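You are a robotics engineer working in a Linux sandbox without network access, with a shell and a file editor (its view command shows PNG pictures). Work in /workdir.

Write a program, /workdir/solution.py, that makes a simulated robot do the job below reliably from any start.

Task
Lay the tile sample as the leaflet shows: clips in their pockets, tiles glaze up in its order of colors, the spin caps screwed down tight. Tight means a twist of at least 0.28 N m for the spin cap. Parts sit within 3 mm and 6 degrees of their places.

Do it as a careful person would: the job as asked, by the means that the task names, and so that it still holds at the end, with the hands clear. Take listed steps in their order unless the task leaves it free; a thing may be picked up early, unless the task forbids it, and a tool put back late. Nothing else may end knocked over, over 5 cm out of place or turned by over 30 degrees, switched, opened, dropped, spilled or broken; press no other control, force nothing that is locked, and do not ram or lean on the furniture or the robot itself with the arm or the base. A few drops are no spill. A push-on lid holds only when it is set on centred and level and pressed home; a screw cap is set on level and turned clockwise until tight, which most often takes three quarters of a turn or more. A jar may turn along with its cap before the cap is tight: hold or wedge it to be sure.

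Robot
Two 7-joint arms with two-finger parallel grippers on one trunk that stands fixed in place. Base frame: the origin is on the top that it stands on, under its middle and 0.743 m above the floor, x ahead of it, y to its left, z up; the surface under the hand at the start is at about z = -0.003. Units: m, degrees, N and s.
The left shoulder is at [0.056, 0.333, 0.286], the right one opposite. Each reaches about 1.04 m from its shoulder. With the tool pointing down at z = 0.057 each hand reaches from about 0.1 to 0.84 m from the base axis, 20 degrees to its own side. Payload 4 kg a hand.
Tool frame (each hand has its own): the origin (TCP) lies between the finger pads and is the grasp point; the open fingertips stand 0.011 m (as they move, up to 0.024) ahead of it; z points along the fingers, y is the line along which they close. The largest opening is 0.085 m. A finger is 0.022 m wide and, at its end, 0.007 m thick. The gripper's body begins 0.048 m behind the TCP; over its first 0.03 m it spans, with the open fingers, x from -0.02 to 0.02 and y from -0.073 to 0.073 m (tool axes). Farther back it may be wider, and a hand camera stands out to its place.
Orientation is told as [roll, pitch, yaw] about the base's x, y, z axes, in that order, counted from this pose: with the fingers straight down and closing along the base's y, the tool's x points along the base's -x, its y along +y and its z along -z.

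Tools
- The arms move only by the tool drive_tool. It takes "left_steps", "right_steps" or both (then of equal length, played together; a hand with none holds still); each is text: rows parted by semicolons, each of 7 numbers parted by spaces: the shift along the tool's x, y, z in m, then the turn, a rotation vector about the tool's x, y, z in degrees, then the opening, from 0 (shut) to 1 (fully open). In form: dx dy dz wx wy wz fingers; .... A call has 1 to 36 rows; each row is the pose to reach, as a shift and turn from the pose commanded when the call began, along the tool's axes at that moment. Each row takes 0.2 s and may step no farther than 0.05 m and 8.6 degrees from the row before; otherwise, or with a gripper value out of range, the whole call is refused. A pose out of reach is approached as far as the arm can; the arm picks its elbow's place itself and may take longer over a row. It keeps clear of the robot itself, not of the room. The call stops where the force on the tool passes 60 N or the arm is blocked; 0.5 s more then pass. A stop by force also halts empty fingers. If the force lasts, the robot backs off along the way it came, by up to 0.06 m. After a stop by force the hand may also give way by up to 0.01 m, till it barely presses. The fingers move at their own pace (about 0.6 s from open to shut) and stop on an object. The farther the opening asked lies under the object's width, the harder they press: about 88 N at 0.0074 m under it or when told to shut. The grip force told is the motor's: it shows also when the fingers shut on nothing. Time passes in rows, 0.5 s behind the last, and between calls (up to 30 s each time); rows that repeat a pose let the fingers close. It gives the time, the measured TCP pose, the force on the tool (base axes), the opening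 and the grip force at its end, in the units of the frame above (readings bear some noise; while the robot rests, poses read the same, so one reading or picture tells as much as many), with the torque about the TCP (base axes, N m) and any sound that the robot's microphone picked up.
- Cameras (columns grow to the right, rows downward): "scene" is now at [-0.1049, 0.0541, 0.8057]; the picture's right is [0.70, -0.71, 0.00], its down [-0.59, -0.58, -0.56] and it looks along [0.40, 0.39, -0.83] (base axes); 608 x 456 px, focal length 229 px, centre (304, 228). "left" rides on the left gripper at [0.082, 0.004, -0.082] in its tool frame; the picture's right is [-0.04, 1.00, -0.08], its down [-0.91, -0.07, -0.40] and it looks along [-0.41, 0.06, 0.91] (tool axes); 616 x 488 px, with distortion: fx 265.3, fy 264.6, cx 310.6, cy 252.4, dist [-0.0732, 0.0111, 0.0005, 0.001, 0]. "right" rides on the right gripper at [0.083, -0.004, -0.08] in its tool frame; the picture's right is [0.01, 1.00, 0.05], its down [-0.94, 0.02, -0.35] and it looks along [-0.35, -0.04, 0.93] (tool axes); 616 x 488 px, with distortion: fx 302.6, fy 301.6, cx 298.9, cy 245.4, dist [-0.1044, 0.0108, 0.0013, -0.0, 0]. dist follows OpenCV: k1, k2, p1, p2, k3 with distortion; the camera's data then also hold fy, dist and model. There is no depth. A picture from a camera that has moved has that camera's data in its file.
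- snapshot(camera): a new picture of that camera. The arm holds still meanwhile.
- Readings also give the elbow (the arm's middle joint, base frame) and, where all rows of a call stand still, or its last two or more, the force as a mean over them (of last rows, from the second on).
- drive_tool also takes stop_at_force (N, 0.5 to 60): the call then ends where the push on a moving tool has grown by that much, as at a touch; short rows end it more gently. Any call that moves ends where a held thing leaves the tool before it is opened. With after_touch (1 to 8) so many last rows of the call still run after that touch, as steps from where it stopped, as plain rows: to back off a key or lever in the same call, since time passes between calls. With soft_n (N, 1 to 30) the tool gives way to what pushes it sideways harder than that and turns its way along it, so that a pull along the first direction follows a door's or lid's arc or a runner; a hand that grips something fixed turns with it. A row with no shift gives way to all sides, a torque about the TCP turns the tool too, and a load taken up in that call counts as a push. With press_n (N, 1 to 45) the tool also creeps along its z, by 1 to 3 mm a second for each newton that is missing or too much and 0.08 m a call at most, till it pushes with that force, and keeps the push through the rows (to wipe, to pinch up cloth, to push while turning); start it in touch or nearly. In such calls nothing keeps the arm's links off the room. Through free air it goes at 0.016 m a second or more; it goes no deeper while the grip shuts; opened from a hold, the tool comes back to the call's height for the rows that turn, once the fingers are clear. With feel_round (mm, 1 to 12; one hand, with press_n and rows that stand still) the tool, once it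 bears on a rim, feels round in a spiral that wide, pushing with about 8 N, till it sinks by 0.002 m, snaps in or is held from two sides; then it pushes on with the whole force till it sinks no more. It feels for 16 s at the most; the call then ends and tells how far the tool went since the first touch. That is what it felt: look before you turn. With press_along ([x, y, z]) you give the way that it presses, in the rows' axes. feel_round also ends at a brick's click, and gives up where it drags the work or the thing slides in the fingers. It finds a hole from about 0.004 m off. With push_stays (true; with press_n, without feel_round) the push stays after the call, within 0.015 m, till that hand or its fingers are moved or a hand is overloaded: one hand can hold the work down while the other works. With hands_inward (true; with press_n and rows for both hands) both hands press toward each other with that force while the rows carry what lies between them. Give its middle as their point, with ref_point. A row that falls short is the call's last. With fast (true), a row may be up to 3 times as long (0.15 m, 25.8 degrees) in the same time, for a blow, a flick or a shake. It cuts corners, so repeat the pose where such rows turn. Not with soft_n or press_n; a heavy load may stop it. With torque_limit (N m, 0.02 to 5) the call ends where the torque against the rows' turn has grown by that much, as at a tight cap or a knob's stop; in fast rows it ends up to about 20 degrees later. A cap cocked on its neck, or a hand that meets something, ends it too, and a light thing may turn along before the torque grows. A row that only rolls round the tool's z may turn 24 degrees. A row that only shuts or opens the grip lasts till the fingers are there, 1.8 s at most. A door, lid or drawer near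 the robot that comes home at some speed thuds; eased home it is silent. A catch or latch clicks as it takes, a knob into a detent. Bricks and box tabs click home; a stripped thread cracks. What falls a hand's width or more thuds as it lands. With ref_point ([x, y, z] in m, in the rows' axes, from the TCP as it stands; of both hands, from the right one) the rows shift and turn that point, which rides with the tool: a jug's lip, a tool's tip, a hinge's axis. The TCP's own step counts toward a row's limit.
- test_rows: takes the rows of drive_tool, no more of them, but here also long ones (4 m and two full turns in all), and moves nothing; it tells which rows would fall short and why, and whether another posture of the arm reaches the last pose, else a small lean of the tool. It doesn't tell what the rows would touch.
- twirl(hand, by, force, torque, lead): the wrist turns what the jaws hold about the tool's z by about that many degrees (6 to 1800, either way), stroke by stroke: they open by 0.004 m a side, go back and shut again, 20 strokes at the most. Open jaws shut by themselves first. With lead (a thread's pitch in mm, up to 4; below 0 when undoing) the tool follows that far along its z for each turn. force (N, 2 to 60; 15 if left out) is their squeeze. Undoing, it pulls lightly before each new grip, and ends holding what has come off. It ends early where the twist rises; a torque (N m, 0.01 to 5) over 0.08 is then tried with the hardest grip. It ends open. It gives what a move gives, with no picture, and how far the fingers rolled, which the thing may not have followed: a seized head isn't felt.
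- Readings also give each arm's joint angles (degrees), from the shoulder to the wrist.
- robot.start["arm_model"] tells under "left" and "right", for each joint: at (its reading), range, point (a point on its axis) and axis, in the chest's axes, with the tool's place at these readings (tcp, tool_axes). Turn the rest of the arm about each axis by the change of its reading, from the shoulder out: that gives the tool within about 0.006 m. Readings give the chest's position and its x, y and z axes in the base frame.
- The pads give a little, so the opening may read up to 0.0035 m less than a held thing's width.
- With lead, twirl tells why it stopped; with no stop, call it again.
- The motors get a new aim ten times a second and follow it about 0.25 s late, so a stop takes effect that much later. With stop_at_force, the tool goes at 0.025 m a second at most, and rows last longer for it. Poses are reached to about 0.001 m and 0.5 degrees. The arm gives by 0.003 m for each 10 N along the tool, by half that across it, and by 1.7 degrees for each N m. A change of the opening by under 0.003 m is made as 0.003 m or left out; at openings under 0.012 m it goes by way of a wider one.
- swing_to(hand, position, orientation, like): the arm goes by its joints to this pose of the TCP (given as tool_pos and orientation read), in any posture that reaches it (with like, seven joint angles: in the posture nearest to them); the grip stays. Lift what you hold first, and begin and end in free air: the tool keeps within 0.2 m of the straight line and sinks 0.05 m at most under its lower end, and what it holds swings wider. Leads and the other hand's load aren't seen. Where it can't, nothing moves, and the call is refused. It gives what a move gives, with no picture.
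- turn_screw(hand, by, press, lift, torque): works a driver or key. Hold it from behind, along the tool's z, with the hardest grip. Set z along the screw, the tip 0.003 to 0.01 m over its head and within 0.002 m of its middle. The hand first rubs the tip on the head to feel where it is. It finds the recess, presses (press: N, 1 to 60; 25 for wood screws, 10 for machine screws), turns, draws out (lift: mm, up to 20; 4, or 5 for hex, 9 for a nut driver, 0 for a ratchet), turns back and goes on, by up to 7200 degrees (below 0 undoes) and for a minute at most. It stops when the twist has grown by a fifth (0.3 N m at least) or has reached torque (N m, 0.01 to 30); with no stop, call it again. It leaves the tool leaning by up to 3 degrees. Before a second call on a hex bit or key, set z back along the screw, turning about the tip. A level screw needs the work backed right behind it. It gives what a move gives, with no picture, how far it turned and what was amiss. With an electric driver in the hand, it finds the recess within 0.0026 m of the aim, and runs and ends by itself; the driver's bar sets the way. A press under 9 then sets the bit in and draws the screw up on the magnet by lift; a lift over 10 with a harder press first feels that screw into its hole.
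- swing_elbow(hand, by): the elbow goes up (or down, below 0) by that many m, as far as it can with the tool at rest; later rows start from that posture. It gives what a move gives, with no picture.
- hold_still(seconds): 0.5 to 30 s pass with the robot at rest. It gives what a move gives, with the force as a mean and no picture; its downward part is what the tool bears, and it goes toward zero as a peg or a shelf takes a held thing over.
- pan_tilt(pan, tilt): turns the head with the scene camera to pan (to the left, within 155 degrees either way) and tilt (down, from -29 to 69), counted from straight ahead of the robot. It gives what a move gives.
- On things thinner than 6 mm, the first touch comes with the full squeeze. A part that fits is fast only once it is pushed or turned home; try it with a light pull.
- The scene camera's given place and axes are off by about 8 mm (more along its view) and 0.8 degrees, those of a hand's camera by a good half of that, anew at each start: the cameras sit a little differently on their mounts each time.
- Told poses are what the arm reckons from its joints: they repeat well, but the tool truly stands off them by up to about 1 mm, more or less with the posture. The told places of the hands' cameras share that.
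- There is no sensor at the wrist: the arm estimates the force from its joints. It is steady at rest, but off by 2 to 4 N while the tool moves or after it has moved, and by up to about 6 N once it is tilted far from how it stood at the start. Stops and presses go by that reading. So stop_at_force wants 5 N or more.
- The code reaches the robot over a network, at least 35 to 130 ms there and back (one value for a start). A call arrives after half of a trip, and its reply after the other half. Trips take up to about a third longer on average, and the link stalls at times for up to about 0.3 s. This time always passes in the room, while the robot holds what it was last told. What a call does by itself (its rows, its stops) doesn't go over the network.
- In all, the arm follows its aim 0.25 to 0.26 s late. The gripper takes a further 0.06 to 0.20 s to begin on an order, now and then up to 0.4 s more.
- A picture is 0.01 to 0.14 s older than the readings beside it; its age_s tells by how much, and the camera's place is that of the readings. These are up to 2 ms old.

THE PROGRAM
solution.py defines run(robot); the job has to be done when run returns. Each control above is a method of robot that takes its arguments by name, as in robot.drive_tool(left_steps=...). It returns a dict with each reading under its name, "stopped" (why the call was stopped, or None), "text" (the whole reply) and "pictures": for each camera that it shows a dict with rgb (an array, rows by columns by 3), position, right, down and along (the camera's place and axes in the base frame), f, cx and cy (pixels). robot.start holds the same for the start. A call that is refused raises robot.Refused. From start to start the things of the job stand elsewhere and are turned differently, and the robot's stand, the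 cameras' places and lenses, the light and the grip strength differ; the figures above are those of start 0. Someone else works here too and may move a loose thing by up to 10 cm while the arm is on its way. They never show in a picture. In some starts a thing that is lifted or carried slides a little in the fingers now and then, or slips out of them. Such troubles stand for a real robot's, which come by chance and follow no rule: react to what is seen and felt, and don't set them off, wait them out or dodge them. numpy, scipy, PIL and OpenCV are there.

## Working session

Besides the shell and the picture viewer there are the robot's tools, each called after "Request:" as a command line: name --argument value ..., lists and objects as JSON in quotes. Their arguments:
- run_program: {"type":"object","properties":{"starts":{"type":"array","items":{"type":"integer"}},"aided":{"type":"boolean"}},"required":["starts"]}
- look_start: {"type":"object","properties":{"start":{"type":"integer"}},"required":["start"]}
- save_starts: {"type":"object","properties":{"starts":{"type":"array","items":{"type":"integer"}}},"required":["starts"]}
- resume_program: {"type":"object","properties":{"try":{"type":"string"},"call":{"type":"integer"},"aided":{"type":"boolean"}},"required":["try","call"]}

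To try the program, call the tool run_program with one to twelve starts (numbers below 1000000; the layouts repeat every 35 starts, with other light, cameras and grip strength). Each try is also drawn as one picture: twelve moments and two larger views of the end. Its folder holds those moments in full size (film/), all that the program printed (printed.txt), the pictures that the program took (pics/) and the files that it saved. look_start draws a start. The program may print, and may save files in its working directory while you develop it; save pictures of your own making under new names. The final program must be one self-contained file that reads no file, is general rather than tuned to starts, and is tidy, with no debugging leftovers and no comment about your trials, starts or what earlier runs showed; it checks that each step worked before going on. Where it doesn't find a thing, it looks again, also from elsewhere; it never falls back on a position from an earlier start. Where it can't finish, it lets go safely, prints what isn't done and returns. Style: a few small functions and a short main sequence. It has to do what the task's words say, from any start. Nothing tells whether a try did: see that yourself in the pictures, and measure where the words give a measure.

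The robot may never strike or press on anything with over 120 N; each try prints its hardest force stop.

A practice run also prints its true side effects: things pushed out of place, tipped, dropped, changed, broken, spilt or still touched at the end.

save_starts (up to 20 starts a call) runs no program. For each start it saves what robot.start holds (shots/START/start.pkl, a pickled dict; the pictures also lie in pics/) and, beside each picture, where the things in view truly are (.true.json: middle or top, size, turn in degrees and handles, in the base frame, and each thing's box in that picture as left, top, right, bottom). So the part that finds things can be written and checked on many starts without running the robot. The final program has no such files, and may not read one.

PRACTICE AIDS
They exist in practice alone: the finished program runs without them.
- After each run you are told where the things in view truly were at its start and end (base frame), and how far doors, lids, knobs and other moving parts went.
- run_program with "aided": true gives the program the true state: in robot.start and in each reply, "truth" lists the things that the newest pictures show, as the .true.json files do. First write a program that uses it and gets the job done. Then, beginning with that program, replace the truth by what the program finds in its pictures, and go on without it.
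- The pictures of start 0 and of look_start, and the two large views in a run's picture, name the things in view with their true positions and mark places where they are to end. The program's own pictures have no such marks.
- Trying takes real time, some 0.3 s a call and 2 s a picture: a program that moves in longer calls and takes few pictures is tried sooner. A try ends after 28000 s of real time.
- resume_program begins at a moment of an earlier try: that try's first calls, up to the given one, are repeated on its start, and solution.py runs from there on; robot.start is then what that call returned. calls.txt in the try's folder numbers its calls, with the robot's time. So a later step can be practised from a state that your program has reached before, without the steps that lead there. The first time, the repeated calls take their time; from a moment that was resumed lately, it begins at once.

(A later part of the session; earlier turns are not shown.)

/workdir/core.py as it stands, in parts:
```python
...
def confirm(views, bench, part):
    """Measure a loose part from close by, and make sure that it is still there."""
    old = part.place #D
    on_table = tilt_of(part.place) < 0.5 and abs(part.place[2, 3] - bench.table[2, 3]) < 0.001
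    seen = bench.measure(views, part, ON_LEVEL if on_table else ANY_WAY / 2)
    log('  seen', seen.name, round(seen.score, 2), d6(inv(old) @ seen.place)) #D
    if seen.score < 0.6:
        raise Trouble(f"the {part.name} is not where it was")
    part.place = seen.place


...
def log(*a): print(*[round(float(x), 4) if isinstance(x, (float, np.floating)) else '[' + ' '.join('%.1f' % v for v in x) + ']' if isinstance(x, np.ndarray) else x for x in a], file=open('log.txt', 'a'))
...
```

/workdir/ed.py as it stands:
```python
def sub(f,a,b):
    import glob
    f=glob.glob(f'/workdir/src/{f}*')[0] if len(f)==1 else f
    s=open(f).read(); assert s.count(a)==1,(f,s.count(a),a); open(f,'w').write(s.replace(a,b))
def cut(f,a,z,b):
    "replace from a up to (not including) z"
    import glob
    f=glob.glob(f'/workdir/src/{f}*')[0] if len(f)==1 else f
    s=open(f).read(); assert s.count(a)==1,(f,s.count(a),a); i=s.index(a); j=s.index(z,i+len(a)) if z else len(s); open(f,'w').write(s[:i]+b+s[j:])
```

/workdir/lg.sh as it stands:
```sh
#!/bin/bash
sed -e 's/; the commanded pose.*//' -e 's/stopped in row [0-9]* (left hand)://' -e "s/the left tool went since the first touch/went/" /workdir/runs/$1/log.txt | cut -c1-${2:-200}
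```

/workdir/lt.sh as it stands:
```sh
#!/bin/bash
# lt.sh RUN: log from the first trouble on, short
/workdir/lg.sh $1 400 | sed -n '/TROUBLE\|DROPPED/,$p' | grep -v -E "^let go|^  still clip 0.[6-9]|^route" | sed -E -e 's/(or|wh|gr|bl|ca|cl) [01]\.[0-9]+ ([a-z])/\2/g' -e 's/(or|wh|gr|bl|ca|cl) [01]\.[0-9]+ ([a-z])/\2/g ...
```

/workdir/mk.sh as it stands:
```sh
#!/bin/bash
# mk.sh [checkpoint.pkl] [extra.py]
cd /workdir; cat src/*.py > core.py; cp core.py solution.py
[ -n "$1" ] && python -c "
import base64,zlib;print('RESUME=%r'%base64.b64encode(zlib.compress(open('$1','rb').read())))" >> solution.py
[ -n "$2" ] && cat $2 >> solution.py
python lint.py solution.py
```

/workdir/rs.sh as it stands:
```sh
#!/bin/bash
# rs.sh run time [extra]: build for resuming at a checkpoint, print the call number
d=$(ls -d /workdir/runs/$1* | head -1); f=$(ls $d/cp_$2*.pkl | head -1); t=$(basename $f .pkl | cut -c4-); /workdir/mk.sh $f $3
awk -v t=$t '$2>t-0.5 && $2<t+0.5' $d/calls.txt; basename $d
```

View /workdir/o.png

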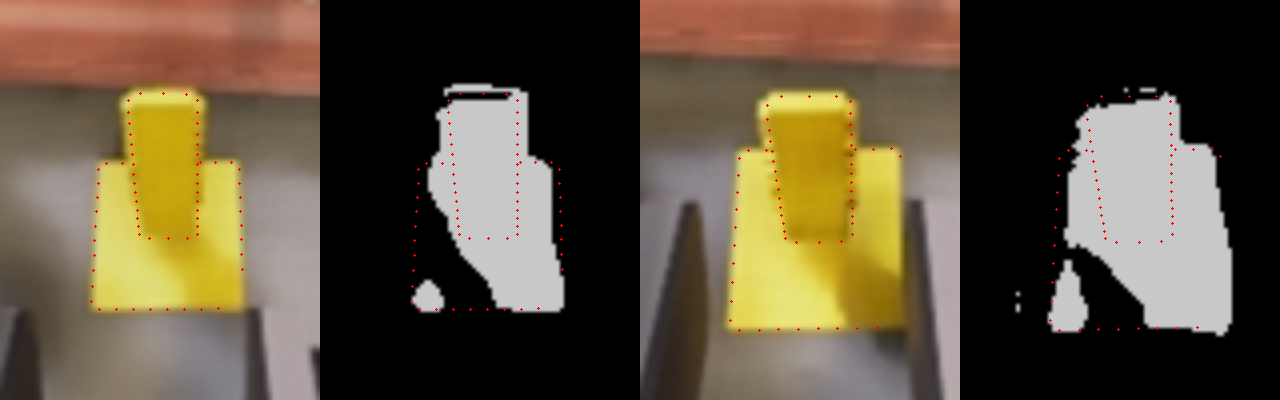

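```bash
cd /workdir && python - <<'E'
from ed import *
sub('i','''    if seen.score < 0.6:
''','''    if seen.score < (0.6 if part.kind == "tile" else 0.45):
''')
E
./rs.sh 042_start126 1072
```

```text
646 1072.3 s hold_still
647 1072.5 s snapshot
042_start126
```

Request:
resume_program --try "042_start126" --call 647

```text
start 126: the program ran to its end; ended at 2395 s after 873 calls; force stops 0; side effects: none; picture: runs/044_start126/film.png
truly, at the start (base frame, m): green sample tile middle [0.305, 0.595, 0.002], turned -88.0 degrees; white sample tile middle [0.385, 0.583, 0.002], turned 85.0 degrees; orange sample tile middle [0.158, 0.531, 0.002], turned -109.0 degrees; blue sample tile middle [0.459, 0.616, 0.002], turned 82.0 degrees; leveling clip middle [0.323, 0.039, 0.021], turned 13.0 degrees; leveling clip middle [0.482, 0.336, 0.021], turned 0.0 degrees; leveling clip middle [0.347, 0.192, 0.021], turned -9.0 degrees; spin cap middle [0.156, 0.27, 0.01], turned -91.0 degrees; spin cap middle [0.245, 0.041, 0.01], turned 87.0 degrees; spin cap middle [0.212, 0.169, 0.01], turned -115.0 degrees; gooseneck spout middle [0.457, -0.031, 0.104], turned -179.0 degrees; soap pump middle [0.355, -0.066, 0.042], turned -159.0 degrees; blue valve cartridge middle [0.293, -0.089, 0.036], turned -89.0 degrees; red valve cartridge middle [0.233, -0.09, 0.036], turned -89.0 degrees; tile leaflet middle [0.607, 0.373, 0.137], turned -89.0 degrees; bonnet nut middle [0.217, -0.222, 0.005], turned -32.0 degrees
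truly, at the end (base frame, m): green sample tile middle [0.423, 0.37, 0.017], turned -89.0 degrees; white sample tile middle [0.367, 0.368, 0.017], turned 93.0 degrees; orange sample tile middle [0.31, 0.366, 0.017], turned -90.0 degrees; blue sample tile middle [0.254, 0.366, 0.017], turned -89.0 degrees; leveling clip middle [0.281, 0.408, 0.033], turned 90.0 degrees; leveling clip middle [0.339, 0.325, 0.033], turned -92.0 degrees; leveling clip middle [0.393, 0.41, 0.033], turned 89.0 degrees; spin cap middle [0.281, 0.408, 0.036], turned -106.0 degrees; spin cap middle [0.393, 0.41, 0.036], turned 38.0 degrees; spin cap middle [0.339, 0.325, 0.036], turned 165.0 degrees; tile leaflet middle [0.607, 0.373, 0.137], turned -89.0 degrees; spout ring middle [0.26, -0.63, 0.006], turned -89.0 degrees; trim bell middle [0.35, -0.628, 0.013], turned -89.0 degrees
The tile sample is laid and the caps are tight.
```

```bash
cd /workdir && cat > an.sh <<'E'
#!/bin/bash
for d in /workdir/runs/$1*; do echo "$(basename $d): rub $(grep -c RUBBED $d/log.txt) recheck $(grep -c RECHECK $d/log.txt) noroute $(grep -c 'NO ROUTE' $d/log.txt) swing $(grep -c 'SWING' $d/log.txt) noise $(grep -c '   ~' $d/log.txt) round $(grep -c "feel_round" $d/log.txt) slid $(grep -c SLID $d/log.txt) | $(grep -B1 'AFTER cap' $d/log.txt | awk '/turn/{t=$4} /AFTER/{if(t>=0.4)printf "%s@%s ",t,$6; t=0}') maxtw $(grep '  turn' $d/log.txt | awk '{if($4>m)m=$4}END{print m}') probes $(grep probe $d/log.txt | tail -8 | awk '{printf "%s ",$2}')"; done
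E
chmod +x an.sh; ./an.sh 042; ./an.sh 044; grep -h '   ~' runs/042*/log.txt | cut -c1-100 | sort | uniq -c; ./mk.sh; cp -r src src_v37
```

```text
042_start105: rub 0 recheck 0 noroute 0 swing 0 noise 0 round 1 slid 0 | 0.43@0.2 0.68@0.4 0.56@0.8  maxtw 0.83 probes 0.2 0.1 0.2 0.1 0.2 0.2 -1.1 -0.3 
042_start108: rub 1 recheck 0 noroute 0 swing 0 noise 0 round 2 slid 1 | 0.82@1.1 0.49@1.1 0.87@1.1  maxtw 0.87 probes -0.2 -0.0 -0.2 -0.2 -0.3 -0.3 -0.2 -0.1 
042_start114: rub 0 recheck 0 noroute 0 swing 0 noise 0 round 1 slid 2 | 0.77@1.0 0.56@1.4 0.64@0.7  maxtw 0.77 probes 0.1 0.2 0.1 0.1 -0.0 0.1 -0.0 -0.0 
042_start121: rub 0 recheck 0 noroute 0 swing 0 noise 0 round 0 slid 1 | 0.46@0.8 0.86@1.3 0.55@0.7  maxtw 0.86 probes -0.3 -0.2 -0.2 -0.1 -0.1 -0.1 -0.2 -0.3 
042_start124: rub 0 recheck 0 noroute 0 swing 0 noise 0 round 2 slid 0 | 0.64@1.0 0.54@1.1 0.58@0.5  maxtw 0.64 probes -0.0 -0.1 0.1 0.1 0.1 0.1 0.2 0.2 
042_start126: rub 0 recheck 0 noroute 0 swing 0 noise 0 round 0 slid 0 |  maxtw  probes 2.8 
042_start135: rub 0 recheck 0 noroute 0 swing 0 noise 0 round 2 slid 0 | 0.54@0.3 0.59@0.7 0.65@0.8  maxtw 0.65 probes -0.0 -0.1 -0.0 -0.0 -0.2 -0.1 0.1 -0.2 
042_start138: rub 1 recheck 0 noroute 0 swing 0 noise 0 round 0 slid 2 | 0.46@1.1 0.58@1.1 0.65@1.0  maxtw 0.65 probes -0.2 -0.4 -0.0 -0.1 -0.0 -0.1 -0.1 -0.1 
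044_start126: rub 0 recheck 0 noroute 0 swing 0 noise 0 round 1 slid 1 | 0.75@0.6 0.51@1.1 0.73@0.5  maxtw 0.75 probes -0.2 -0.2 -0.1 -0.3 -0.2 -0.0 -0.5 -0.5 
```

Request:
run_program --starts '[111,131,134,137,110,116,103,129]'

```text
start 111: the program ran to its end; ended at 2079 s after 1541 calls; force stops 0; side effects: none; picture: runs/045_start111/film.png
truly, at the start (base frame, m): green sample tile middle [0.103, 0.061, 0.004], turned 71.0 degrees; white sample tile middle [0.372, 0.157, 0.004], turned -99.0 degrees; orange sample tile middle [0.262, 0.192, 0.004], turned 178.0 degrees; blue sample tile middle [0.466, 0.234, 0.004], turned 76.0 degrees; leveling clip middle [0.258, -0.142, 0.021], turned 129.0 degrees; leveling clip middle [0.354, -0.174, 0.021], turned 42.0 degrees; leveling clip middle [0.291, -0.207, 0.021], turned 136.0 degrees; spin cap middle [0.04, -0.192, 0.011], turned -113.0 degrees; spin cap middle [0.188, -0.161, 0.011], turned 97.0 degrees; spin cap middle [0.401, -0.241, 0.011], turned 51.0 degrees; gooseneck spout middle [0.394, -0.414, 0.107], turned 175.0 degrees; tile leaflet middle [0.584, -0.027, 0.133], turned -95.0 degrees; soap pump middle [0.289, -0.439, 0.044], turned -165.0 degrees; blue valve cartridge middle [0.225, -0.455, 0.038], turned -95.0 degrees
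truly, at the end (base frame, m): green sample tile middle [0.392, -0.012, 0.018], turned 86.0 degrees; white sample tile middle [0.342, -0.008, 0.018], turned -94.0 degrees; orange sample tile middle [0.291, -0.003, 0.018], turned 85.0 degrees; blue sample tile middle [0.241, 0.001, 0.018], turned -94.0 degrees; leveling clip middle [0.37, 0.028, 0.032], turned 83.0 degrees; leveling clip middle [0.269, 0.036, 0.032], turned -98.0 degrees; leveling clip middle [0.313, -0.043, 0.032], turned 82.0 degrees; spin cap middle [0.313, -0.043, 0.035], turned -49.0 degrees; spin cap middle [0.37, 0.028, 0.035], turned -149.0 degrees; spin cap middle [0.269, 0.036, 0.035], turned 151.0 degrees; tile leaflet middle [0.584, -0.027, 0.133], turned -95.0 degrees; gooseneck spout middle [0.394, -0.414, 0.107], turned 175.0 degrees; soap pump middle [0.289, -0.439, 0.044], turned -165.0 degrees; bonnet nut middle [0.136, -0.576, 0.007], turned -52.0 degrees; blue valve cartridge middle [0.225, -0.455, 0.038], turned -95.0 degrees; red valve cartridge middle [0.166, -0.45, 0.038], turned -95.0 degrees
Looking again, as stopped in row 7 (left hand): the held thing left the tool; the commanded pose is now the measured one.
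Looking again, as stopped in row 7 (left hand): the held thing left the tool; the commanded pose is now the measured one.
The tile sample is laid and the caps are tight.

start 131: the program ran to its end; ended at 1871 s after 1351 calls; force stops 0; side effects: none; picture: runs/045_start131/film.png
truly, at the start (base frame, m): green sample tile middle [0.112, 0.226, 0.005], turned 12.0 degrees; white sample tile middle [0.208, 0.355, 0.005], turned 175.0 degrees; orange sample tile middle [0.366, 0.296, 0.005], turned -117.0 degrees; blue sample tile middle [0.529, 0.397, 0.005], turned 8.0 degrees; leveling clip middle [0.172, -0.092, 0.021], turned 121.0 degrees; leveling clip middle [0.197, -0.151, 0.021], turned 156.0 degrees; leveling clip middle [0.197, -0.037, 0.021], turned 155.0 degrees; spin cap middle [0.327, -0.117, 0.012], turned -90.0 degrees; spin cap middle [0.133, 0.03, 0.012], turned -161.0 degrees; spin cap middle [0.397, -0.035, 0.012], turned 104.0 degrees; tile leaflet middle [0.568, 0.118, 0.129], turned -86.0 degrees; gooseneck spout middle [0.419, -0.269, 0.107], turned -177.0 degrees; soap pump middle [0.318, -0.306, 0.045], turned -157.0 degrees; blue valve cartridge middle [0.257, -0.33, 0.039], turned -87.0 degrees
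truly, at the end (base frame, m): green sample tile middle [0.366, 0.13, 0.018], turned -87.0 degrees; white sample tile middle [0.316, 0.128, 0.018], turned 93.0 degrees; orange sample tile middle [0.265, 0.126, 0.018], turned 92.0 degrees; blue sample tile middle [0.216, 0.124, 0.018], turned -87.0 degrees; leveling clip middle [0.339, 0.167, 0.033], turned 90.0 degrees; leveling clip middle [0.239, 0.163, 0.033], turned 92.0 degrees; leveling clip middle [0.292, 0.089, 0.033], turned 90.0 degrees; spin cap middle [0.292, 0.089, 0.035], turned -45.0 degrees; spin cap middle [0.239, 0.163, 0.035], turned -175.0 degrees; spin cap middle [0.339, 0.167, 0.035], turned 124.0 degrees; tile leaflet middle [0.568, 0.118, 0.129], turned -86.0 degrees
Looking again, as stopped in row 18 (left hand): the held thing left the tool; the commanded pose is now the measured one.
The tile sample is laid and the caps are tight.

start 134: the program ran to its end; ended at 1561 s after 1103 calls; force stops 0; side effects: none; picture: runs/045_start134/film.png
truly, at the start (base frame, m): green sample tile middle [0.217, 0.333, -0.002], turned -80.0 degrees; white sample tile middle [0.315, 0.29, -0.002], turned -86.0 degrees; orange sample tile middle [0.381, 0.365, -0.002], turned 103.0 degrees; blue sample tile middle [-0.004, 0.158, -0.002], turned 153.0 degrees; leveling clip middle [0.142, 0.053, 0.017], turned -91.0 degrees; leveling clip middle [0.163, 0.245, 0.017], turned 106.0 degrees; leveling clip middle [0.305, -0.073, 0.017], turned 97.0 degrees; spin cap middle [0.211, -0.123, 0.007], turned 167.0 degrees; spin cap middle [0.333, -0.191, 0.007], turned 179.0 degrees; spin cap middle [0.411, -0.083, 0.007], turned 10.0 degrees; tile leaflet middle [0.577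, 0.111, 0.123], turned -86.0 degrees; gooseneck spout middle [0.435, -0.289, 0.1], turned -176.0 degrees; soap pump middle [0.335, -0.328, 0.038], turned -156.0 degrees
truly, at the end (base frame, m): green sample tile middle [0.384, 0.109, 0.014], turned 94.0 degrees; white sample tile middle [0.327, 0.106, 0.014], turned -86.0 degrees; orange sample tile middle [0.27, 0.103, 0.014], turned 93.0 degrees; blue sample tile middle [0.214, 0.099, 0.014], turned 94.0 degrees; leveling clip middle [0.301, 0.062, 0.03], turned -89.0 degrees; leveling clip middle [0.24, 0.142, 0.03], turned 93.0 degrees; spin cap middle [0.301, 0.062, 0.032], turned 52.0 degrees; spin cap middle [0.24, 0.142, 0.032], turned 142.0 degrees; spin cap middle [0.352, 0.15, 0.032], turned -105.0 degrees; tile leaflet middle [0.577, 0.111, 0.123], turned -86.0 degrees; bonnet nut middle [0.176, -0.469, 0.001], turned -111.0 degrees
The tile sample is laid and the caps are tight.

start 137: the program ran to its end; ended at 868 s after 596 calls; force stops 0; side effects: none; picture: runs/045_start137/film.png
truly, at the start (base frame, m): green sample tile middle [0.26, 0.582, 0.002], turned 111.0 degrees; white sample tile middle [0.441, 0.568, 0.002], turned 92.0 degrees; orange sample tile middle [0.539, 0.549, 0.002], turned -94.0 degrees; blue sample tile middle [0.353, 0.532, 0.002], turned -101.0 degrees; leveling clip middle [0.435, 0.078, 0.019], turned 178.0 degrees; leveling clip middle [0.177, 0.259, 0.019], turned -24.0 degrees; leveling clip middle [0.204, 0.195, 0.019], turned 29.0 degrees; spin cap middle [0.385, -0.045, 0.01], turned 128.0 degrees; spin cap middle [0.44, 0.186, 0.01], turned 142.0 degrees; spin cap middle [0.236, -0.001, 0.01], turned -170.0 degrees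; gooseneck spout middle [0.461, -0.093, 0.105], turned 175.0 degrees; soap pump middle [0.355, -0.116, 0.042], turned -165.0 degrees; blue valve cartridge middle [0.291, -0.131, 0.036], turned -95.0 degrees; red valve cartridge middle [0.232, -0.125, 0.036], turned -95.0 degrees; tile leaflet middle [0.629, 0.195, 0.125], turned -98.0 degrees
truly, at the end (base frame, m): green sample tile middle [0.327, 0.619, 0.002], turned 71.0 degrees; white sample tile middle [0.441, 0.568, 0.002], turned 92.0 degrees; orange sample tile middle [0.539, 0.549, 0.002], turned -94.0 degrees; blue sample tile middle [0.365, 0.529, 0.002], turned -104.0 degrees; leveling clip middle [0.443, 0.349, 0.03], turned -95.0 degrees; leveling clip middle [0.343, 0.358, 0.03], turned 86.0 degrees; leveling clip middle [0.386, 0.279, 0.03], turned -95.0 degrees; spin cap middle [0.385, -0.045, 0.01], turned 128.0 degrees; spin cap middle [0.44, 0.186, 0.01], turned 142.0 degrees; spin cap middle [0.236, -0.001, 0.01], turned -170.0 degrees; tile leaflet middle [0.629, 0.195, 0.125], turned -98.0 degrees; spout ring middle [0.195, -0.664, 0.008], turned -95.0 degrees; trim bell middle [0.285, -0.673, 0.015], turned -95.0 degrees; trim bell middle [0.374, -0.682, 0.015], turned -95.0 degrees
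Looking again, as stopped in row 8 (left hand): the held thing left the tool; the commanded pose is now the measured one.
Looking again, as stopped in row 7 (left hand): the held thing left the tool; the commanded pose is now the measured one.
Looking again, as there is no way to fetch the part.
Looking again, as there is no way to fetch the part.
Looking again, as there is no way to fetch the part.
Not in place: green tile, white tile, orange tile, blue tile, cap, cap, cap

start 110: the program ran to its end; ended at 1655 s after 1182 calls; force stops 0; side effects: none; picture: runs/045_start110/film.png
truly, at the start (base frame, m): green sample tile middle [0.6, 0.365, -0.001], turned 176.0 degrees; white sample tile middle [0.445, 0.264, -0.001], turned -78.0 degrees; orange sample tile middle [0.146, 0.173, -0.001], turned 7.0 degrees; blue sample tile middle [0.322, 0.382, -0.001], turned -163.0 degrees; leveling clip middle [0.195, -0.001, 0.017], turned 119.0 degrees; leveling clip middle [0.381, -0.074, 0.017], turned 83.0 degrees; leveling clip middle [0.155, -0.183, 0.017], turned 86.0 degrees; spin cap middle [0.277, -0.064, 0.007], turned -172.0 degrees; spin cap middle [0.306, -0.219, 0.007], turned -137.0 degrees; spin cap middle [0.49, -0.211, 0.007], turned 106.0 degrees; gooseneck spout middle [0.454, -0.323, 0.102], turned 174.0 degrees; soap pump middle [0.348, -0.346, 0.039], turned -166.0 degrees; blue valve cartridge middle [0.284, -0.361, 0.033], turned -96.0 degrees; tile leaflet middle [0.652, 0.06, 0.137], turned -96.0 degrees; red valve cartridge middle [0.224, -0.355, 0.033], turned -96.0 degrees; bonnet nut middle [0.271, -0.44, 0.002], turned -39.0 degrees
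truly, at the end (base frame, m): green sample tile middle [0.465, 0.078, 0.014], turned 84.0 degrees; white sample tile middle [0.412, 0.084, 0.014], turned -95.0 degrees; orange sample tile middle [0.359, 0.089, 0.014], turned -97.0 degrees; blue sample tile middle [0.305, 0.094, 0.014], turned 84.0 degrees; leveling clip middle [0.335, 0.132, 0.03], turned 83.0 degrees; leveling clip middle [0.381, 0.046, 0.03], turned 83.0 degrees; leveling clip middle [0.442, 0.121, 0.03], turned 82.0 degrees; spin cap middle [0.442, 0.121, 0.032], turned 48.0 degrees; spin cap middle [0.381, 0.046, 0.032], turned 122.0 degrees; spin cap middle [0.335, 0.132, 0.032], turned 179.0 degrees; tile leaflet middle [0.652, 0.06, 0.137], turned -96.0 degrees; bonnet nut middle [0.271, -0.44, 0.002], turned -39.0 degrees
Looking again, as the clip is not where it was.
The tile sample is laid and the caps are tight.

start 116: the program ran to its end; ended at 1770 s after 1291 calls; force stops 0; side effects: none; picture: runs/045_start116/film.png
truly, at the start (base frame, m): green sample tile middle [0.377, 0.579, -0.002], turned 103.0 degrees; white sample tile middle [0.466, 0.518, -0.002], turned -78.0 degrees; orange sample tile middle [0.288, 0.571, -0.002], turned -73.0 degrees; blue sample tile middle [0.162, 0.589, -0.002], turned -113.0 degrees; leveling clip middle [0.29, 0.191, 0.015], turned 47.0 degrees; leveling clip middle [0.521, 0.067, 0.015], turned 7.0 degrees; leveling clip middle [0.168, 0.311, 0.015], turned 5.0 degrees; spin cap middle [0.225, 0.164, 0.006], turned 28.0 degrees; spin cap middle [0.463, 0.225, 0.006], turned 128.0 degrees; spin cap middle [0.434, 0.077, 0.006], turned 16.0 degrees; gooseneck spout middle [0.473, -0.043, 0.101], turned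 180.0 degrees; soap pump middle [0.37, -0.076, 0.039], turned -160.0 degrees; blue valve cartridge middle [0.308, -0.097, 0.033], turned -90.0 degrees; red valve cartridge middle [0.248, -0.097, 0.033], turned -90.0 degrees; bonnet nut middle [0.262, -0.154, 0.002], turned -60.0 degrees; tile leaflet middle [0.632, 0.357, 0.132], turned -90.0 degrees
truly, at the end (base frame, m): green sample tile middle [0.438, 0.358, 0.012], turned 90.0 degrees; white sample tile middle [0.389, 0.357, 0.012], turned -89.0 degrees; orange sample tile middle [0.338, 0.358, 0.012], turned -91.0 degrees; blue sample tile middle [0.288, 0.358, 0.012], turned -90.0 degrees; leveling clip middle [0.413, 0.395, 0.026], turned 87.0 degrees; leveling clip middle [0.314, 0.394, 0.026], turned 88.0 degrees; leveling clip middle [0.363, 0.321, 0.026], turned -93.0 degrees; spin cap middle [0.363, 0.321, 0.028], turned 106.0 degrees; spin cap middle [0.413, 0.395, 0.028], turned -124.0 degrees; spin cap middle [0.314, 0.394, 0.028], turned -5.0 degrees; tile leaflet middle [0.632, 0.357, 0.132], turned -90.0 degrees; spout ring middle [0.263, -0.637, 0.003], turned -90.0 degrees; trim bell middle [0.353, -0.637, 0.01], turned -90.0 degrees
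Looking again, as the clip is not where it was.
The tile sample is laid and the caps are tight.

start 103: the program ran to its end; ended at 2899 s after 2146 calls; force stops 0; side effects: sb cap1 was turned back after it was tightened; picture: runs/045_start103/film.png
truly, at the start (base frame, m): green sample tile middle [0.362, 0.617, 0.004], turned -82.0 degrees; white sample tile middle [0.285, 0.549, 0.004], turned 98.0 degrees; orange sample tile middle [0.134, 0.569, 0.004], turned -80.0 degrees; blue sample tile middle [0.449, 0.584, 0.004], turned 89.0 degrees; leveling clip middle [0.209, 0.219, 0.022], turned -121.0 degrees; leveling clip middle [0.311, 0.143, 0.022], turned 120.0 degrees; leveling clip middle [0.284, 0.237, 0.022], turned 19.0 degrees; spin cap middle [0.36, 0.252, 0.012], turned -22.0 degrees; spin cap middle [0.105, 0.242, 0.012], turned 44.0 degrees; spin cap middle [0.283, 0.039, 0.012], turned -45.0 degrees; gooseneck spout middle [0.454, -0.032, 0.106], turned -178.0 degrees; soap pump middle [0.353, -0.069, 0.043], turned -158.0 degrees; blue valve cartridge middle [0.291, -0.092, 0.037], turned -88.0 degrees; red valve cartridge middle [0.231, -0.094, 0.037], turned -88.0 degrees; tile leaflet middle [0.595, 0.367, 0.131], turned -88.0 degrees; bonnet nut middle [0.186, -0.195, 0.006], turned -135.0 degrees
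truly, at the end (base frame, m): green sample tile middle [0.419, 0.37, 0.022], turned -95.0 degrees; white sample tile middle [0.364, 0.375, 0.022], turned 82.0 degrees; orange sample tile middle [0.311, 0.382, 0.021], turned -100.0 degrees; blue sample tile middle [0.172, 0.374, 0.004], turned 92.0 degrees; leveling clip middle [0.229, 0.432, 0.032], turned -124.0 degrees; leveling clip middle [0.396, 0.412, 0.038], turned -98.0 degrees; leveling clip middle [0.331, 0.338, 0.037], turned -99.0 degrees; spin cap middle [0.331, 0.338, 0.039], turned -41.0 degrees; spin cap middle [0.226, 0.434, 0.032], turned -119.0 degrees; spin cap middle [0.396, 0.412, 0.041], turned -53.0 degrees; tile leaflet middle [0.595, 0.367, 0.131], turned -88.0 degrees; spout ring middle [0.266, -0.633, 0.008], turned -88.0 degrees; trim bell middle [0.356, -0.63, 0.015], turned -88.0 degrees
Looking again, as the cap is not in its seat.
Looking again, as the cap is not where it was.
Looking again, as the cap is not in its seat.
Looking again, as there is no way to fetch the part.
Looking again, as there is no way to fetch the part.
Looking again, as there is no way to fetch the part.
Not in place: cap

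start 129: the program ran to its end; ended at 1923 s after 1347 calls; force stops 0; side effects: none; picture: runs/045_start129/film.png
truly, at the start (base frame, m): green sample tile middle [0.061, 0.207, -0.001], turned -30.0 degrees; white sample tile middle [0.243, 0.214, -0.001], turned 88.0 degrees; orange sample tile middle [0.339, 0.23, -0.001], turned -91.0 degrees; blue sample tile middle [0.438, 0.212, -0.001], turned 69.0 degrees; leveling clip middle [0.411, -0.135, 0.016], turned -96.0 degrees; leveling clip middle [0.078, 0.041, 0.016], turned -42.0 degrees; leveling clip middle [0.298, -0.196, 0.016], turned -37.0 degrees; spin cap middle [0.159, -0.203, 0.007], turned 98.0 degrees; spin cap middle [0.142, -0.062, 0.007], turned -66.0 degrees; spin cap middle [0.38, -0.295, 0.007], turned 177.0 degrees; gooseneck spout middle [0.421, -0.386, 0.102], turned 180.0 degrees; tile leaflet middle [0.584, 0.001, 0.122], turned -87.0 degrees; soap pump middle [0.318, -0.419, 0.04], turned -160.0 degrees; blue valve cartridge middle [0.256, -0.44, 0.034], turned -90.0 degrees; red valve cartridge middle [0.196, -0.44, 0.034], turned -90.0 degrees
truly, at the end (base frame, m): green sample tile middle [0.388, 0.014, 0.013], turned -91.0 degrees; white sample tile middle [0.338, 0.015, 0.013], turned 90.0 degrees; orange sample tile middle [0.287, 0.015, 0.013], turned -91.0 degrees; blue sample tile middle [0.236, 0.015, 0.013], turned 90.0 degrees; leveling clip middle [0.312, -0.023, 0.028], turned -93.0 degrees; leveling clip middle [0.262, 0.053, 0.028], turned -93.0 degrees; leveling clip middle [0.363, 0.053, 0.028], turned -92.0 degrees; spin cap middle [0.363, 0.053, 0.03], turned -155.0 degrees; spin cap middle [0.312, -0.023, 0.03], turned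 7.0 degrees; spin cap middle [0.262, 0.053, 0.03], turned 15.0 degrees; tile leaflet middle [0.584, 0.001, 0.122], turned -87.0 degrees; bonnet nut middle [0.27, -0.556, 0.003], turned -101.0 degrees; gooseneck spout middle [0.421, -0.386, 0.102], turned 180.0 degrees; red valve cartridge middle [0.196, -0.44, 0.034], turned -90.0 degrees; soap pump middle [0.318, -0.419, 0.04], turned -160.0 degrees; blue valve cartridge middle [0.256, -0.44, 0.034], turned -90.0 degrees
Looking again, as the clip is not in its seat.
The tile sample is laid and the caps are tight.
```

```bash
cd /workdir; ./lg.sh 045_start103 170 | sed -e 's/ real.*//' | sed -n '/PLAN fetch blue/,/TROUBLE/p' | awk '/PLAN fetch cap/{c++} {if(c==0||c>=3||!/turn 90/)print}' | tail -75
```

```text
  AFTER cap 0.72 [0.1 0.5 6.3 0.2 0.4 -30.0]
  turn 90 6.3 0.04 | -4 -26 [-0.9, 2.0, 1.4] [0.1 0.1 4.8 0.3 0.2 -90.2]
  turn 90 5.3 0.03 | 4 -5 [-0.1, -3.4, 4.7] [0.3 -0.2 3.8 -0.1 0.1 -90.2]
  turn 90 4.3 0.02 | -12 9 [-0.1, -3.6, 4.9] [0.1 0.3 3.5 0.2 0.1 -90.2]
  turn 90 3.3 0.01 | 1 10 [-0.2, 0.6, 6.7] [0.2 0.3 2.7 0.6 -0.2 -90.0]
  turn 45 2.3 0.06 | -1 -6 -2 -2 0 6 9 -2 15 2 -2 3 -4 [-1.9, -2.2, 4.2] [0.3 0.6 1.5 0.4 -0.2 -44.7]
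  turn 45 1.8 0.13 | 1 -5 5 13 11 8 6 -2 -12 -2 18 8 12 [1.7, -1.6, 3.2] [0.6 0.7 0.9 0.1 -0.4 -44.8]
  AFTER cap 0.52 [-0.3 1.4 4.0 -1.6 0.1 -30.0]
  AFTER cap 0.59 [-0.8 1.8 3.6 -1.7 -0.3 -30.0]
  turn 90 3.6 0.01 | 3 13 [0.0, -1.8, 2.0] [-0.2 1.2 1.6 0.9 0.1 -89.9]
  turn 45 2.6 0.02 | -1 -5 -10 -3 7 6 -1 -7 -5 10 9 14 5 [-2.8, -1.1, 2.6] [-0.5 2.4 1.3 0.5 0.1 -45.1]
  turn 45 2.1 0.03 | -2 -19 -25 -18 -21 -35 -31 -22 -35 -38 -36 -42 -18 [-4.5, -0.7, 2.3] [-0.3 2.3 1.1 0.6 -0.1 -44.7]
  turn 45 1.6 -0.09 | 0 -2 -4 -9 7 13 -1 -6 -13 -5 0 3 -10 [-2.5, -0.3, 3.1] [-0.4 1.3 -0.2 0.1 -0.1 -44.7]
  turn 45 1.1 -0.03 | 1 -3 -1 -6 -18 -6 -15 -12 -8 -10 -6 -18 -16 [-2.1, -1.3, 2.6] [0.0 1.6 -0.6 0.2 -0.2 -44.7]
  turn 45 0.6 -0.01 | 2 -4 -8 1 17 7 17 -13 3 -2 1 -3 14 [-0.4, -2.6, 3.5] [-0.3 2.4 -1.5 0.2 -0.3 -44.5]
  turn 45 0.1 0.02 | 1 14 6 8 7 0 -8 -6 -11 -8 -3 -7 -6 [-1.2, -1.8, 6.0] [-0.7 2.4 -2.0 0.2 -0.3 -44.6]
  turn 45 0.0 0.02 | -7 0 -7 -16 -10 -9 1 -7 -5 -14 -13 -7 1 [-0.8, 0.1, 7.0] [-0.9 3.3 -2.3 0.4 -0.1 -44.4]
  turn 45 0.0 0.03 | -2 2 7 8 -1 7 12 11 11 8 24 11 26 [-1.6, -0.5, 5.8] [-1.0 3.2 -2.4 0.4 -0.2 -44.8]
  turn 45 0.0 0.02 | 6 8 2 4 6 -4 -11 -7 -16 -19 -22 -24 -16 [-1.8, -1.7, 6.4] [-1.4 3.2 -2.4 0.5 -0.2 -44.4]
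  turn 45 0.0 0.07 | -5 -4 -1 7 2 -14 -12 -15 -20 -18 -7 1 -12 [-1.0, 0.3, 7.2] [-0.7 3.6 -2.6 0.5 -0.1 -44.7]
  turn 45 0.0 0.2 | -1 -1 14 9 15 24 18 11 13 12 15 4 13 [-2.5, -1.4, 10.9] [-1.4 2.8 -2.1 0.5 0.1 -44.1]
  turn 45 0.0 0.16 | -4 0 9 4 16 17 11 11 17 2 2 5 6 [-1.2, -2.5, 5.1] [-1.7 2.9 -3.3 -0.0 0.2 -44.1]
  turn 19 0.0 0.21 | 9 19 23 23 30 41 [0.1, -0.7, 5.0] [-1.0 3.7 -3.3 0.3 -0.1 -18.0]
  turn 45 0.0 0.04 | -3 16 18 19 19 15 15 16 25 21 22 14 8 [-1.2, 0.8, 9.7] [-1.6 4.5 -2.5 0.4 0.2 -62.9]
  turn 45 0.0 0.12 | -6 -19 -15 -5 0 1 2 -3 -3 -7 -3 -3 -3 [0.6, -0.2, 10.9] [-1.2 3.5 -2.5 0.5 -0.0 -62.9]
  turn 45 0.0 0.13 | -6 3 -1 -1 -4 0 -6 -5 -4 -5 -3 2 3 [2.2, -1.2, 12.9] [-1.5 3.4 -2.6 0.3 -0.1 -62.7]
  turn 45 0.0 0.17 | 6 19 14 9 7 21 28 28 23 25 37 40 38 [0.0, 1.6, 11.9] [-1.0 3.6 -2.5 0.2 0.1 -62.7]
  board 0.79 [-0.1 0.4 0.1 -0.0 0.0 -0.0]
  AFTER cap 0.63 [1.7 5.1 5.4 -1.4 -0.0 -30.0]
  turn 90 5.4 0.1 | -1 26 [1.4, 0.8, 6.8] [-1.8 4.3 -0.4 0.4 0.2 -89.5]
  turn 90 4.4 0.07 | 0 13 [0.4, 1.0, 4.2] [-1.4 4.8 -2.2 0.6 0.1 -89.3]
  turn 90 3.4 0.15 | 2 14 [0.4, 3.4, 4.6] [-0.7 4.4 -2.8 0.7 -0.1 -88.9]
  turn 45 2.4 0.14 | -6 -8 -18 -19 -26 -18 -7 5 -6 -4 7 -4 4 [1.2, 0.7, 4.3] [-1.7 4.4 -3.2 0.1 -0.1 -44.2]
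  turn 45 1.9 0.16 | 2 11 20 21 30 27 22 32 36 39 40 34 51 [-0.1, 1.0, 9.6] [-1.1 4.6 -3.2 0.3 -0.3 -44.1]
  turn 45 1.4 0.18 | -2 -3 -1 -4 10 2 -10 -5 -3 -11 -9 -16 -15 [-0.4, -0.6, 8.6] [-1.6 4.1 -3.3 0.4 -0.2 -44.1]
  turn 45 0.9 0.04 | -2 1 11 8 3 7 5 13 8 1 5 18 -1 [2.0, -0.2, 2.4] [-2.1 5.9 -6.4 0.2 0.0 -44.3]
  turn 45 0.4 0.09 | 2 -8 1 0 0 -6 -8 -12 -3 -2 8 -15 -3 [-0.4, -0.9, 3.4] [-2.6 5.8 -7.1 0.3 -0.3 -44.0]
  turn 45 0.0 0.12 | -5 -3 3 1 -6 10 5 2 3 4 6 1 6 [3.5, -0.9, 12.3] [-1.2 4.4 -3.4 0.1 -0.4 -43.9]
  turn 45 0.0 0.19 | 20 33 35 31 21 12 2 9 6 -4 1 11 4 [0.7, -1.7, 18.2] [-1.3 4.3 -3.6 0.0 -0.2 -43.7]
  turn 45 0.0 0.2 | 0 21 16 13 12 24 31 16 12 20 32 24 25 [3.2, -0.2, 16.7] [-1.5 4.6 -3.5 0.0 -0.2 -43.6]
  turn 45 0.0 0.07 | -3 2 10 9 19 11 -5 7 -5 -7 -6 -8 -6 [0.7, -1.6, 6.1] [-2.7 5.4 -7.9 -0.0 -0.1 -44.0]
  turn 45 0.0 0.07 | 3 23 18 18 12 24 26 18 18 20 19 29 19 [-1.9, 1.1, 7.4] [-1.7 5.8 -8.2 0.3 -0.1 -43.9]
  turn 45 0.0 0.2 | 5 0 3 18 5 4 15 15 9 3 -3 -1 5 [2.9, 2.4, 7.1] [-0.1 5.3 -8.7 -0.1 -0.4 -43.5]
  turn 45 0.0 0.05 | 4 9 10 23 10 8 -14 -19 -1 -8 -4 10 5 [2.2, -0.4, 6.5] [-2.3 5.8 -8.7 -0.0 -0.1 -43.7]
  turn 45 0.0 0.3 | 3 10 -3 12 7 7 -2 4 14 13 3 7 1 [-0.1, 5.3, 8.9] [-1.4 8.1 -8.2 0.3 -0.1 -43.3]
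  turn 45 0.0 0.22 | -8 -3 4 3 16 13 16 3 17 27 24 15 24 [-3.3, 6.5, 7.4] [-1.6 8.6 -8.9 -0.0 -0.1 -43.0]
  turn 45 0.0 0.3 | 2 22 18 14 18 21 21 24 26 33 25 21 15 [-2.2, 5.3, 8.5] [-0.7 9.4 -9.0 -0.0 -0.3 -43.0]
  board 0.74 [-0.1 0.4 0.1 -0.1 -0.0 -0.0]
  AFTER cap 0.66 [1.8 3.3 0.4 -0.9 0.4 -30.0]
  turn 45 0.4 0.19 | -11 -11 0 4 11 8 22 21 7 9 16 10 17 [-1.7, 2.5, 24.8] [-2.5 7.3 -3.4 0.0 -0.2 -43.2]
  turn 45 0.0 0.39 | 2 21 26 16 15 6 14 9 5 16 16 28 27 [-3.3, 7.7, 12.7] [-0.3 8.1 -8.4 -0.3 -0.5 -42.6]
  turn 22 0.0 0.26 | 1 15 11 16 24 29 41 [-6.0, 5.6, 12.6] [-3.5 11.7 -8.3 -0.1 0.0 -20.2]
  turn 45 0.0 0.38 | -11 -5 -9 -10 -9 -18 -14 -14 -5 -1 7 3 12 [-21.3, 3.5, 13.2] [-11.3 21.6 -10.1 0.9 0.8 -65.0]
  turn 19 0.0 0.2 | 35 34 27 28 43 51 [-11.7, -4.3, 5.0] [-9.9 13.4 -11.2 0.3 0.5 -39.7]
  turn 45 0.0 0.07 | 6 15 3 -4 7 -2 6 2 -1 -16 -12 -9 -9 [-22.1, 1.2, 14.0] [-11.1 22.3 -10.0 0.7 0.9 -84.1]
  turn 45 0.0 0.37 | -1 3 2 -4 -7 3 16 34 40 35 53 35 43 [-21.4, 0.8, 12.1] [-10.6 22.7 -10.4 1.0 0.7 -83.8]
  turn 41 0.0 0.51 | 7 13 22 28 20 23 35 47 50 41 36 60 [-20.0, 2.5, 10.2] [-9.5 21.2 -10.0 0.6 0.7 -80.0]
  turn 45 0.0 0.34 | -2 2 0 4 3 -3 -9 5 4 -6 8 20 22 [-18.5, 2.3, 11.7] [-9.6 21.3 -10.9 0.6 0.5 -79.7]
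  turn 45 0.0 0.02 | -1 8 0 -10 -7 -22 -10 -2 2 2 7 9 17 [0.4, -1.9, 1.1] [-4.9 9.0 -14.1 0.1 -0.1 -81.0]
  turn 45 0.0 0.02 | 1 -2 -3 0 -2 -1 -2 -6 -10 -6 -12 -12 -2 [1.6, -2.5, 0.7] [-5.2 9.7 -14.7 -0.1 -0.1 -81.1]
  turn 45 0.0 0.0 | 0 8 -2 -4 -8 -18 -17 -11 -18 -6 -6 -13 -19 [1.3, -3.5, 0.0] [-4.3 9.5 -14.7 0.3 -0.1 -81.1]
  turn 45 0.0 -0.01 | 0 6 5 9 1 0 -1 -8 -20 -5 -14 -12 -7 [-1.5, -1.1, 0.4] [-5.1 9.4 -15.2 0.0 -0.0 -81.0]
  turn 45 0.0 -0.01 | 0 -2 -9 -12 -6 6 6 8 16 20 5 6 1 [-0.1, -0.7, 0.4] [-4.6 10.1 -15.6 0.0 -0.0 -81.0]
  turn 45 0.0 0.01 | 1 0 -11 -9 -10 -5 3 8 2 9 14 3 1 [-0.4, -1.4, 1.8] [-4.7 10.4 -15.8 0.0 0.1 -81.0]
  turn 45 0.0 -0.01 | 0 -13 -11 -15 -26 -4 -5 -18 -1 -9 -24 -34 -14 [0.8, -3.0, 1.5] [-4.9 10.6 -16.3 -0.1 -0.2 -81.0]
  turn 45 0.0 0.02 | 2 -6 -9 7 1 -5 1 7 6 5 16 1 9 [0.0, -1.9, 1.4] [-4.7 10.7 -16.4 -0.2 0.0 -80.9]
  turn 45 0.0 -0.01 | 0 -1 7 8 6 15 2 7 6 8 18 17 6 [0.0, -2.4, -0.1] [-5.1 11.3 -16.7 0.2 0.0 -80.8]
  board 0.71 [-0.3 0.4 0.3 -0.0 -0.0 -0.0]
  AFTER cap 0.11 [0.5 -2.1 -7.4 0.8 0.6 -30.0]
  board 0.76 [-0.1 0.0 0.3 0.0 -0.0 -0.0]
  AFTER cap 0.17 [0.2 -1.5 -0.2 0.4 0.2 -30.0]
  AFTER cap 0.02 [-1.3 0.5 3.3 -0.0 -0.2 -30.0]
  board 0.84 [-0.2 0.2 0.0 0.0 -0.0 -0.0]
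  AFTER cap 0.11 [0.9 -0.5 4.0 0.1 0.2 -30.0]
TROUBLE the cap is not in its seat 2247.2
```

```bash
cd /workdir && ./lt.sh 045_start137 | tail -14
```

```text
 seen green tile 0.89 [-0.4 -0.8 -0.1 0.0 -0.0 0.2]
 seen green tile 0.86 [-0.1 0.7 -0.0 0.0 -0.0 -0.7]
 gripped 0.0464 0.0465 [-0.2 -0.1 0.2 0.1 0.2 0.0] [-0.5, -0.5, -1.3]
 ! the held thing left the tool
TROUBLE the held thing left the tool
parts ca 0.97 ca 0.93
 unreachable 0
TROUBLE there is no way to fetch the part 680.4
parts ca 0.98 ca 0.94
 unreachable 0
TROUBLE there is no way to fetch the part 768.1
parts ca 0.98 ca 0.94
 unreachable 0
TROUBLE there is no way to fetch the part 863.1
```

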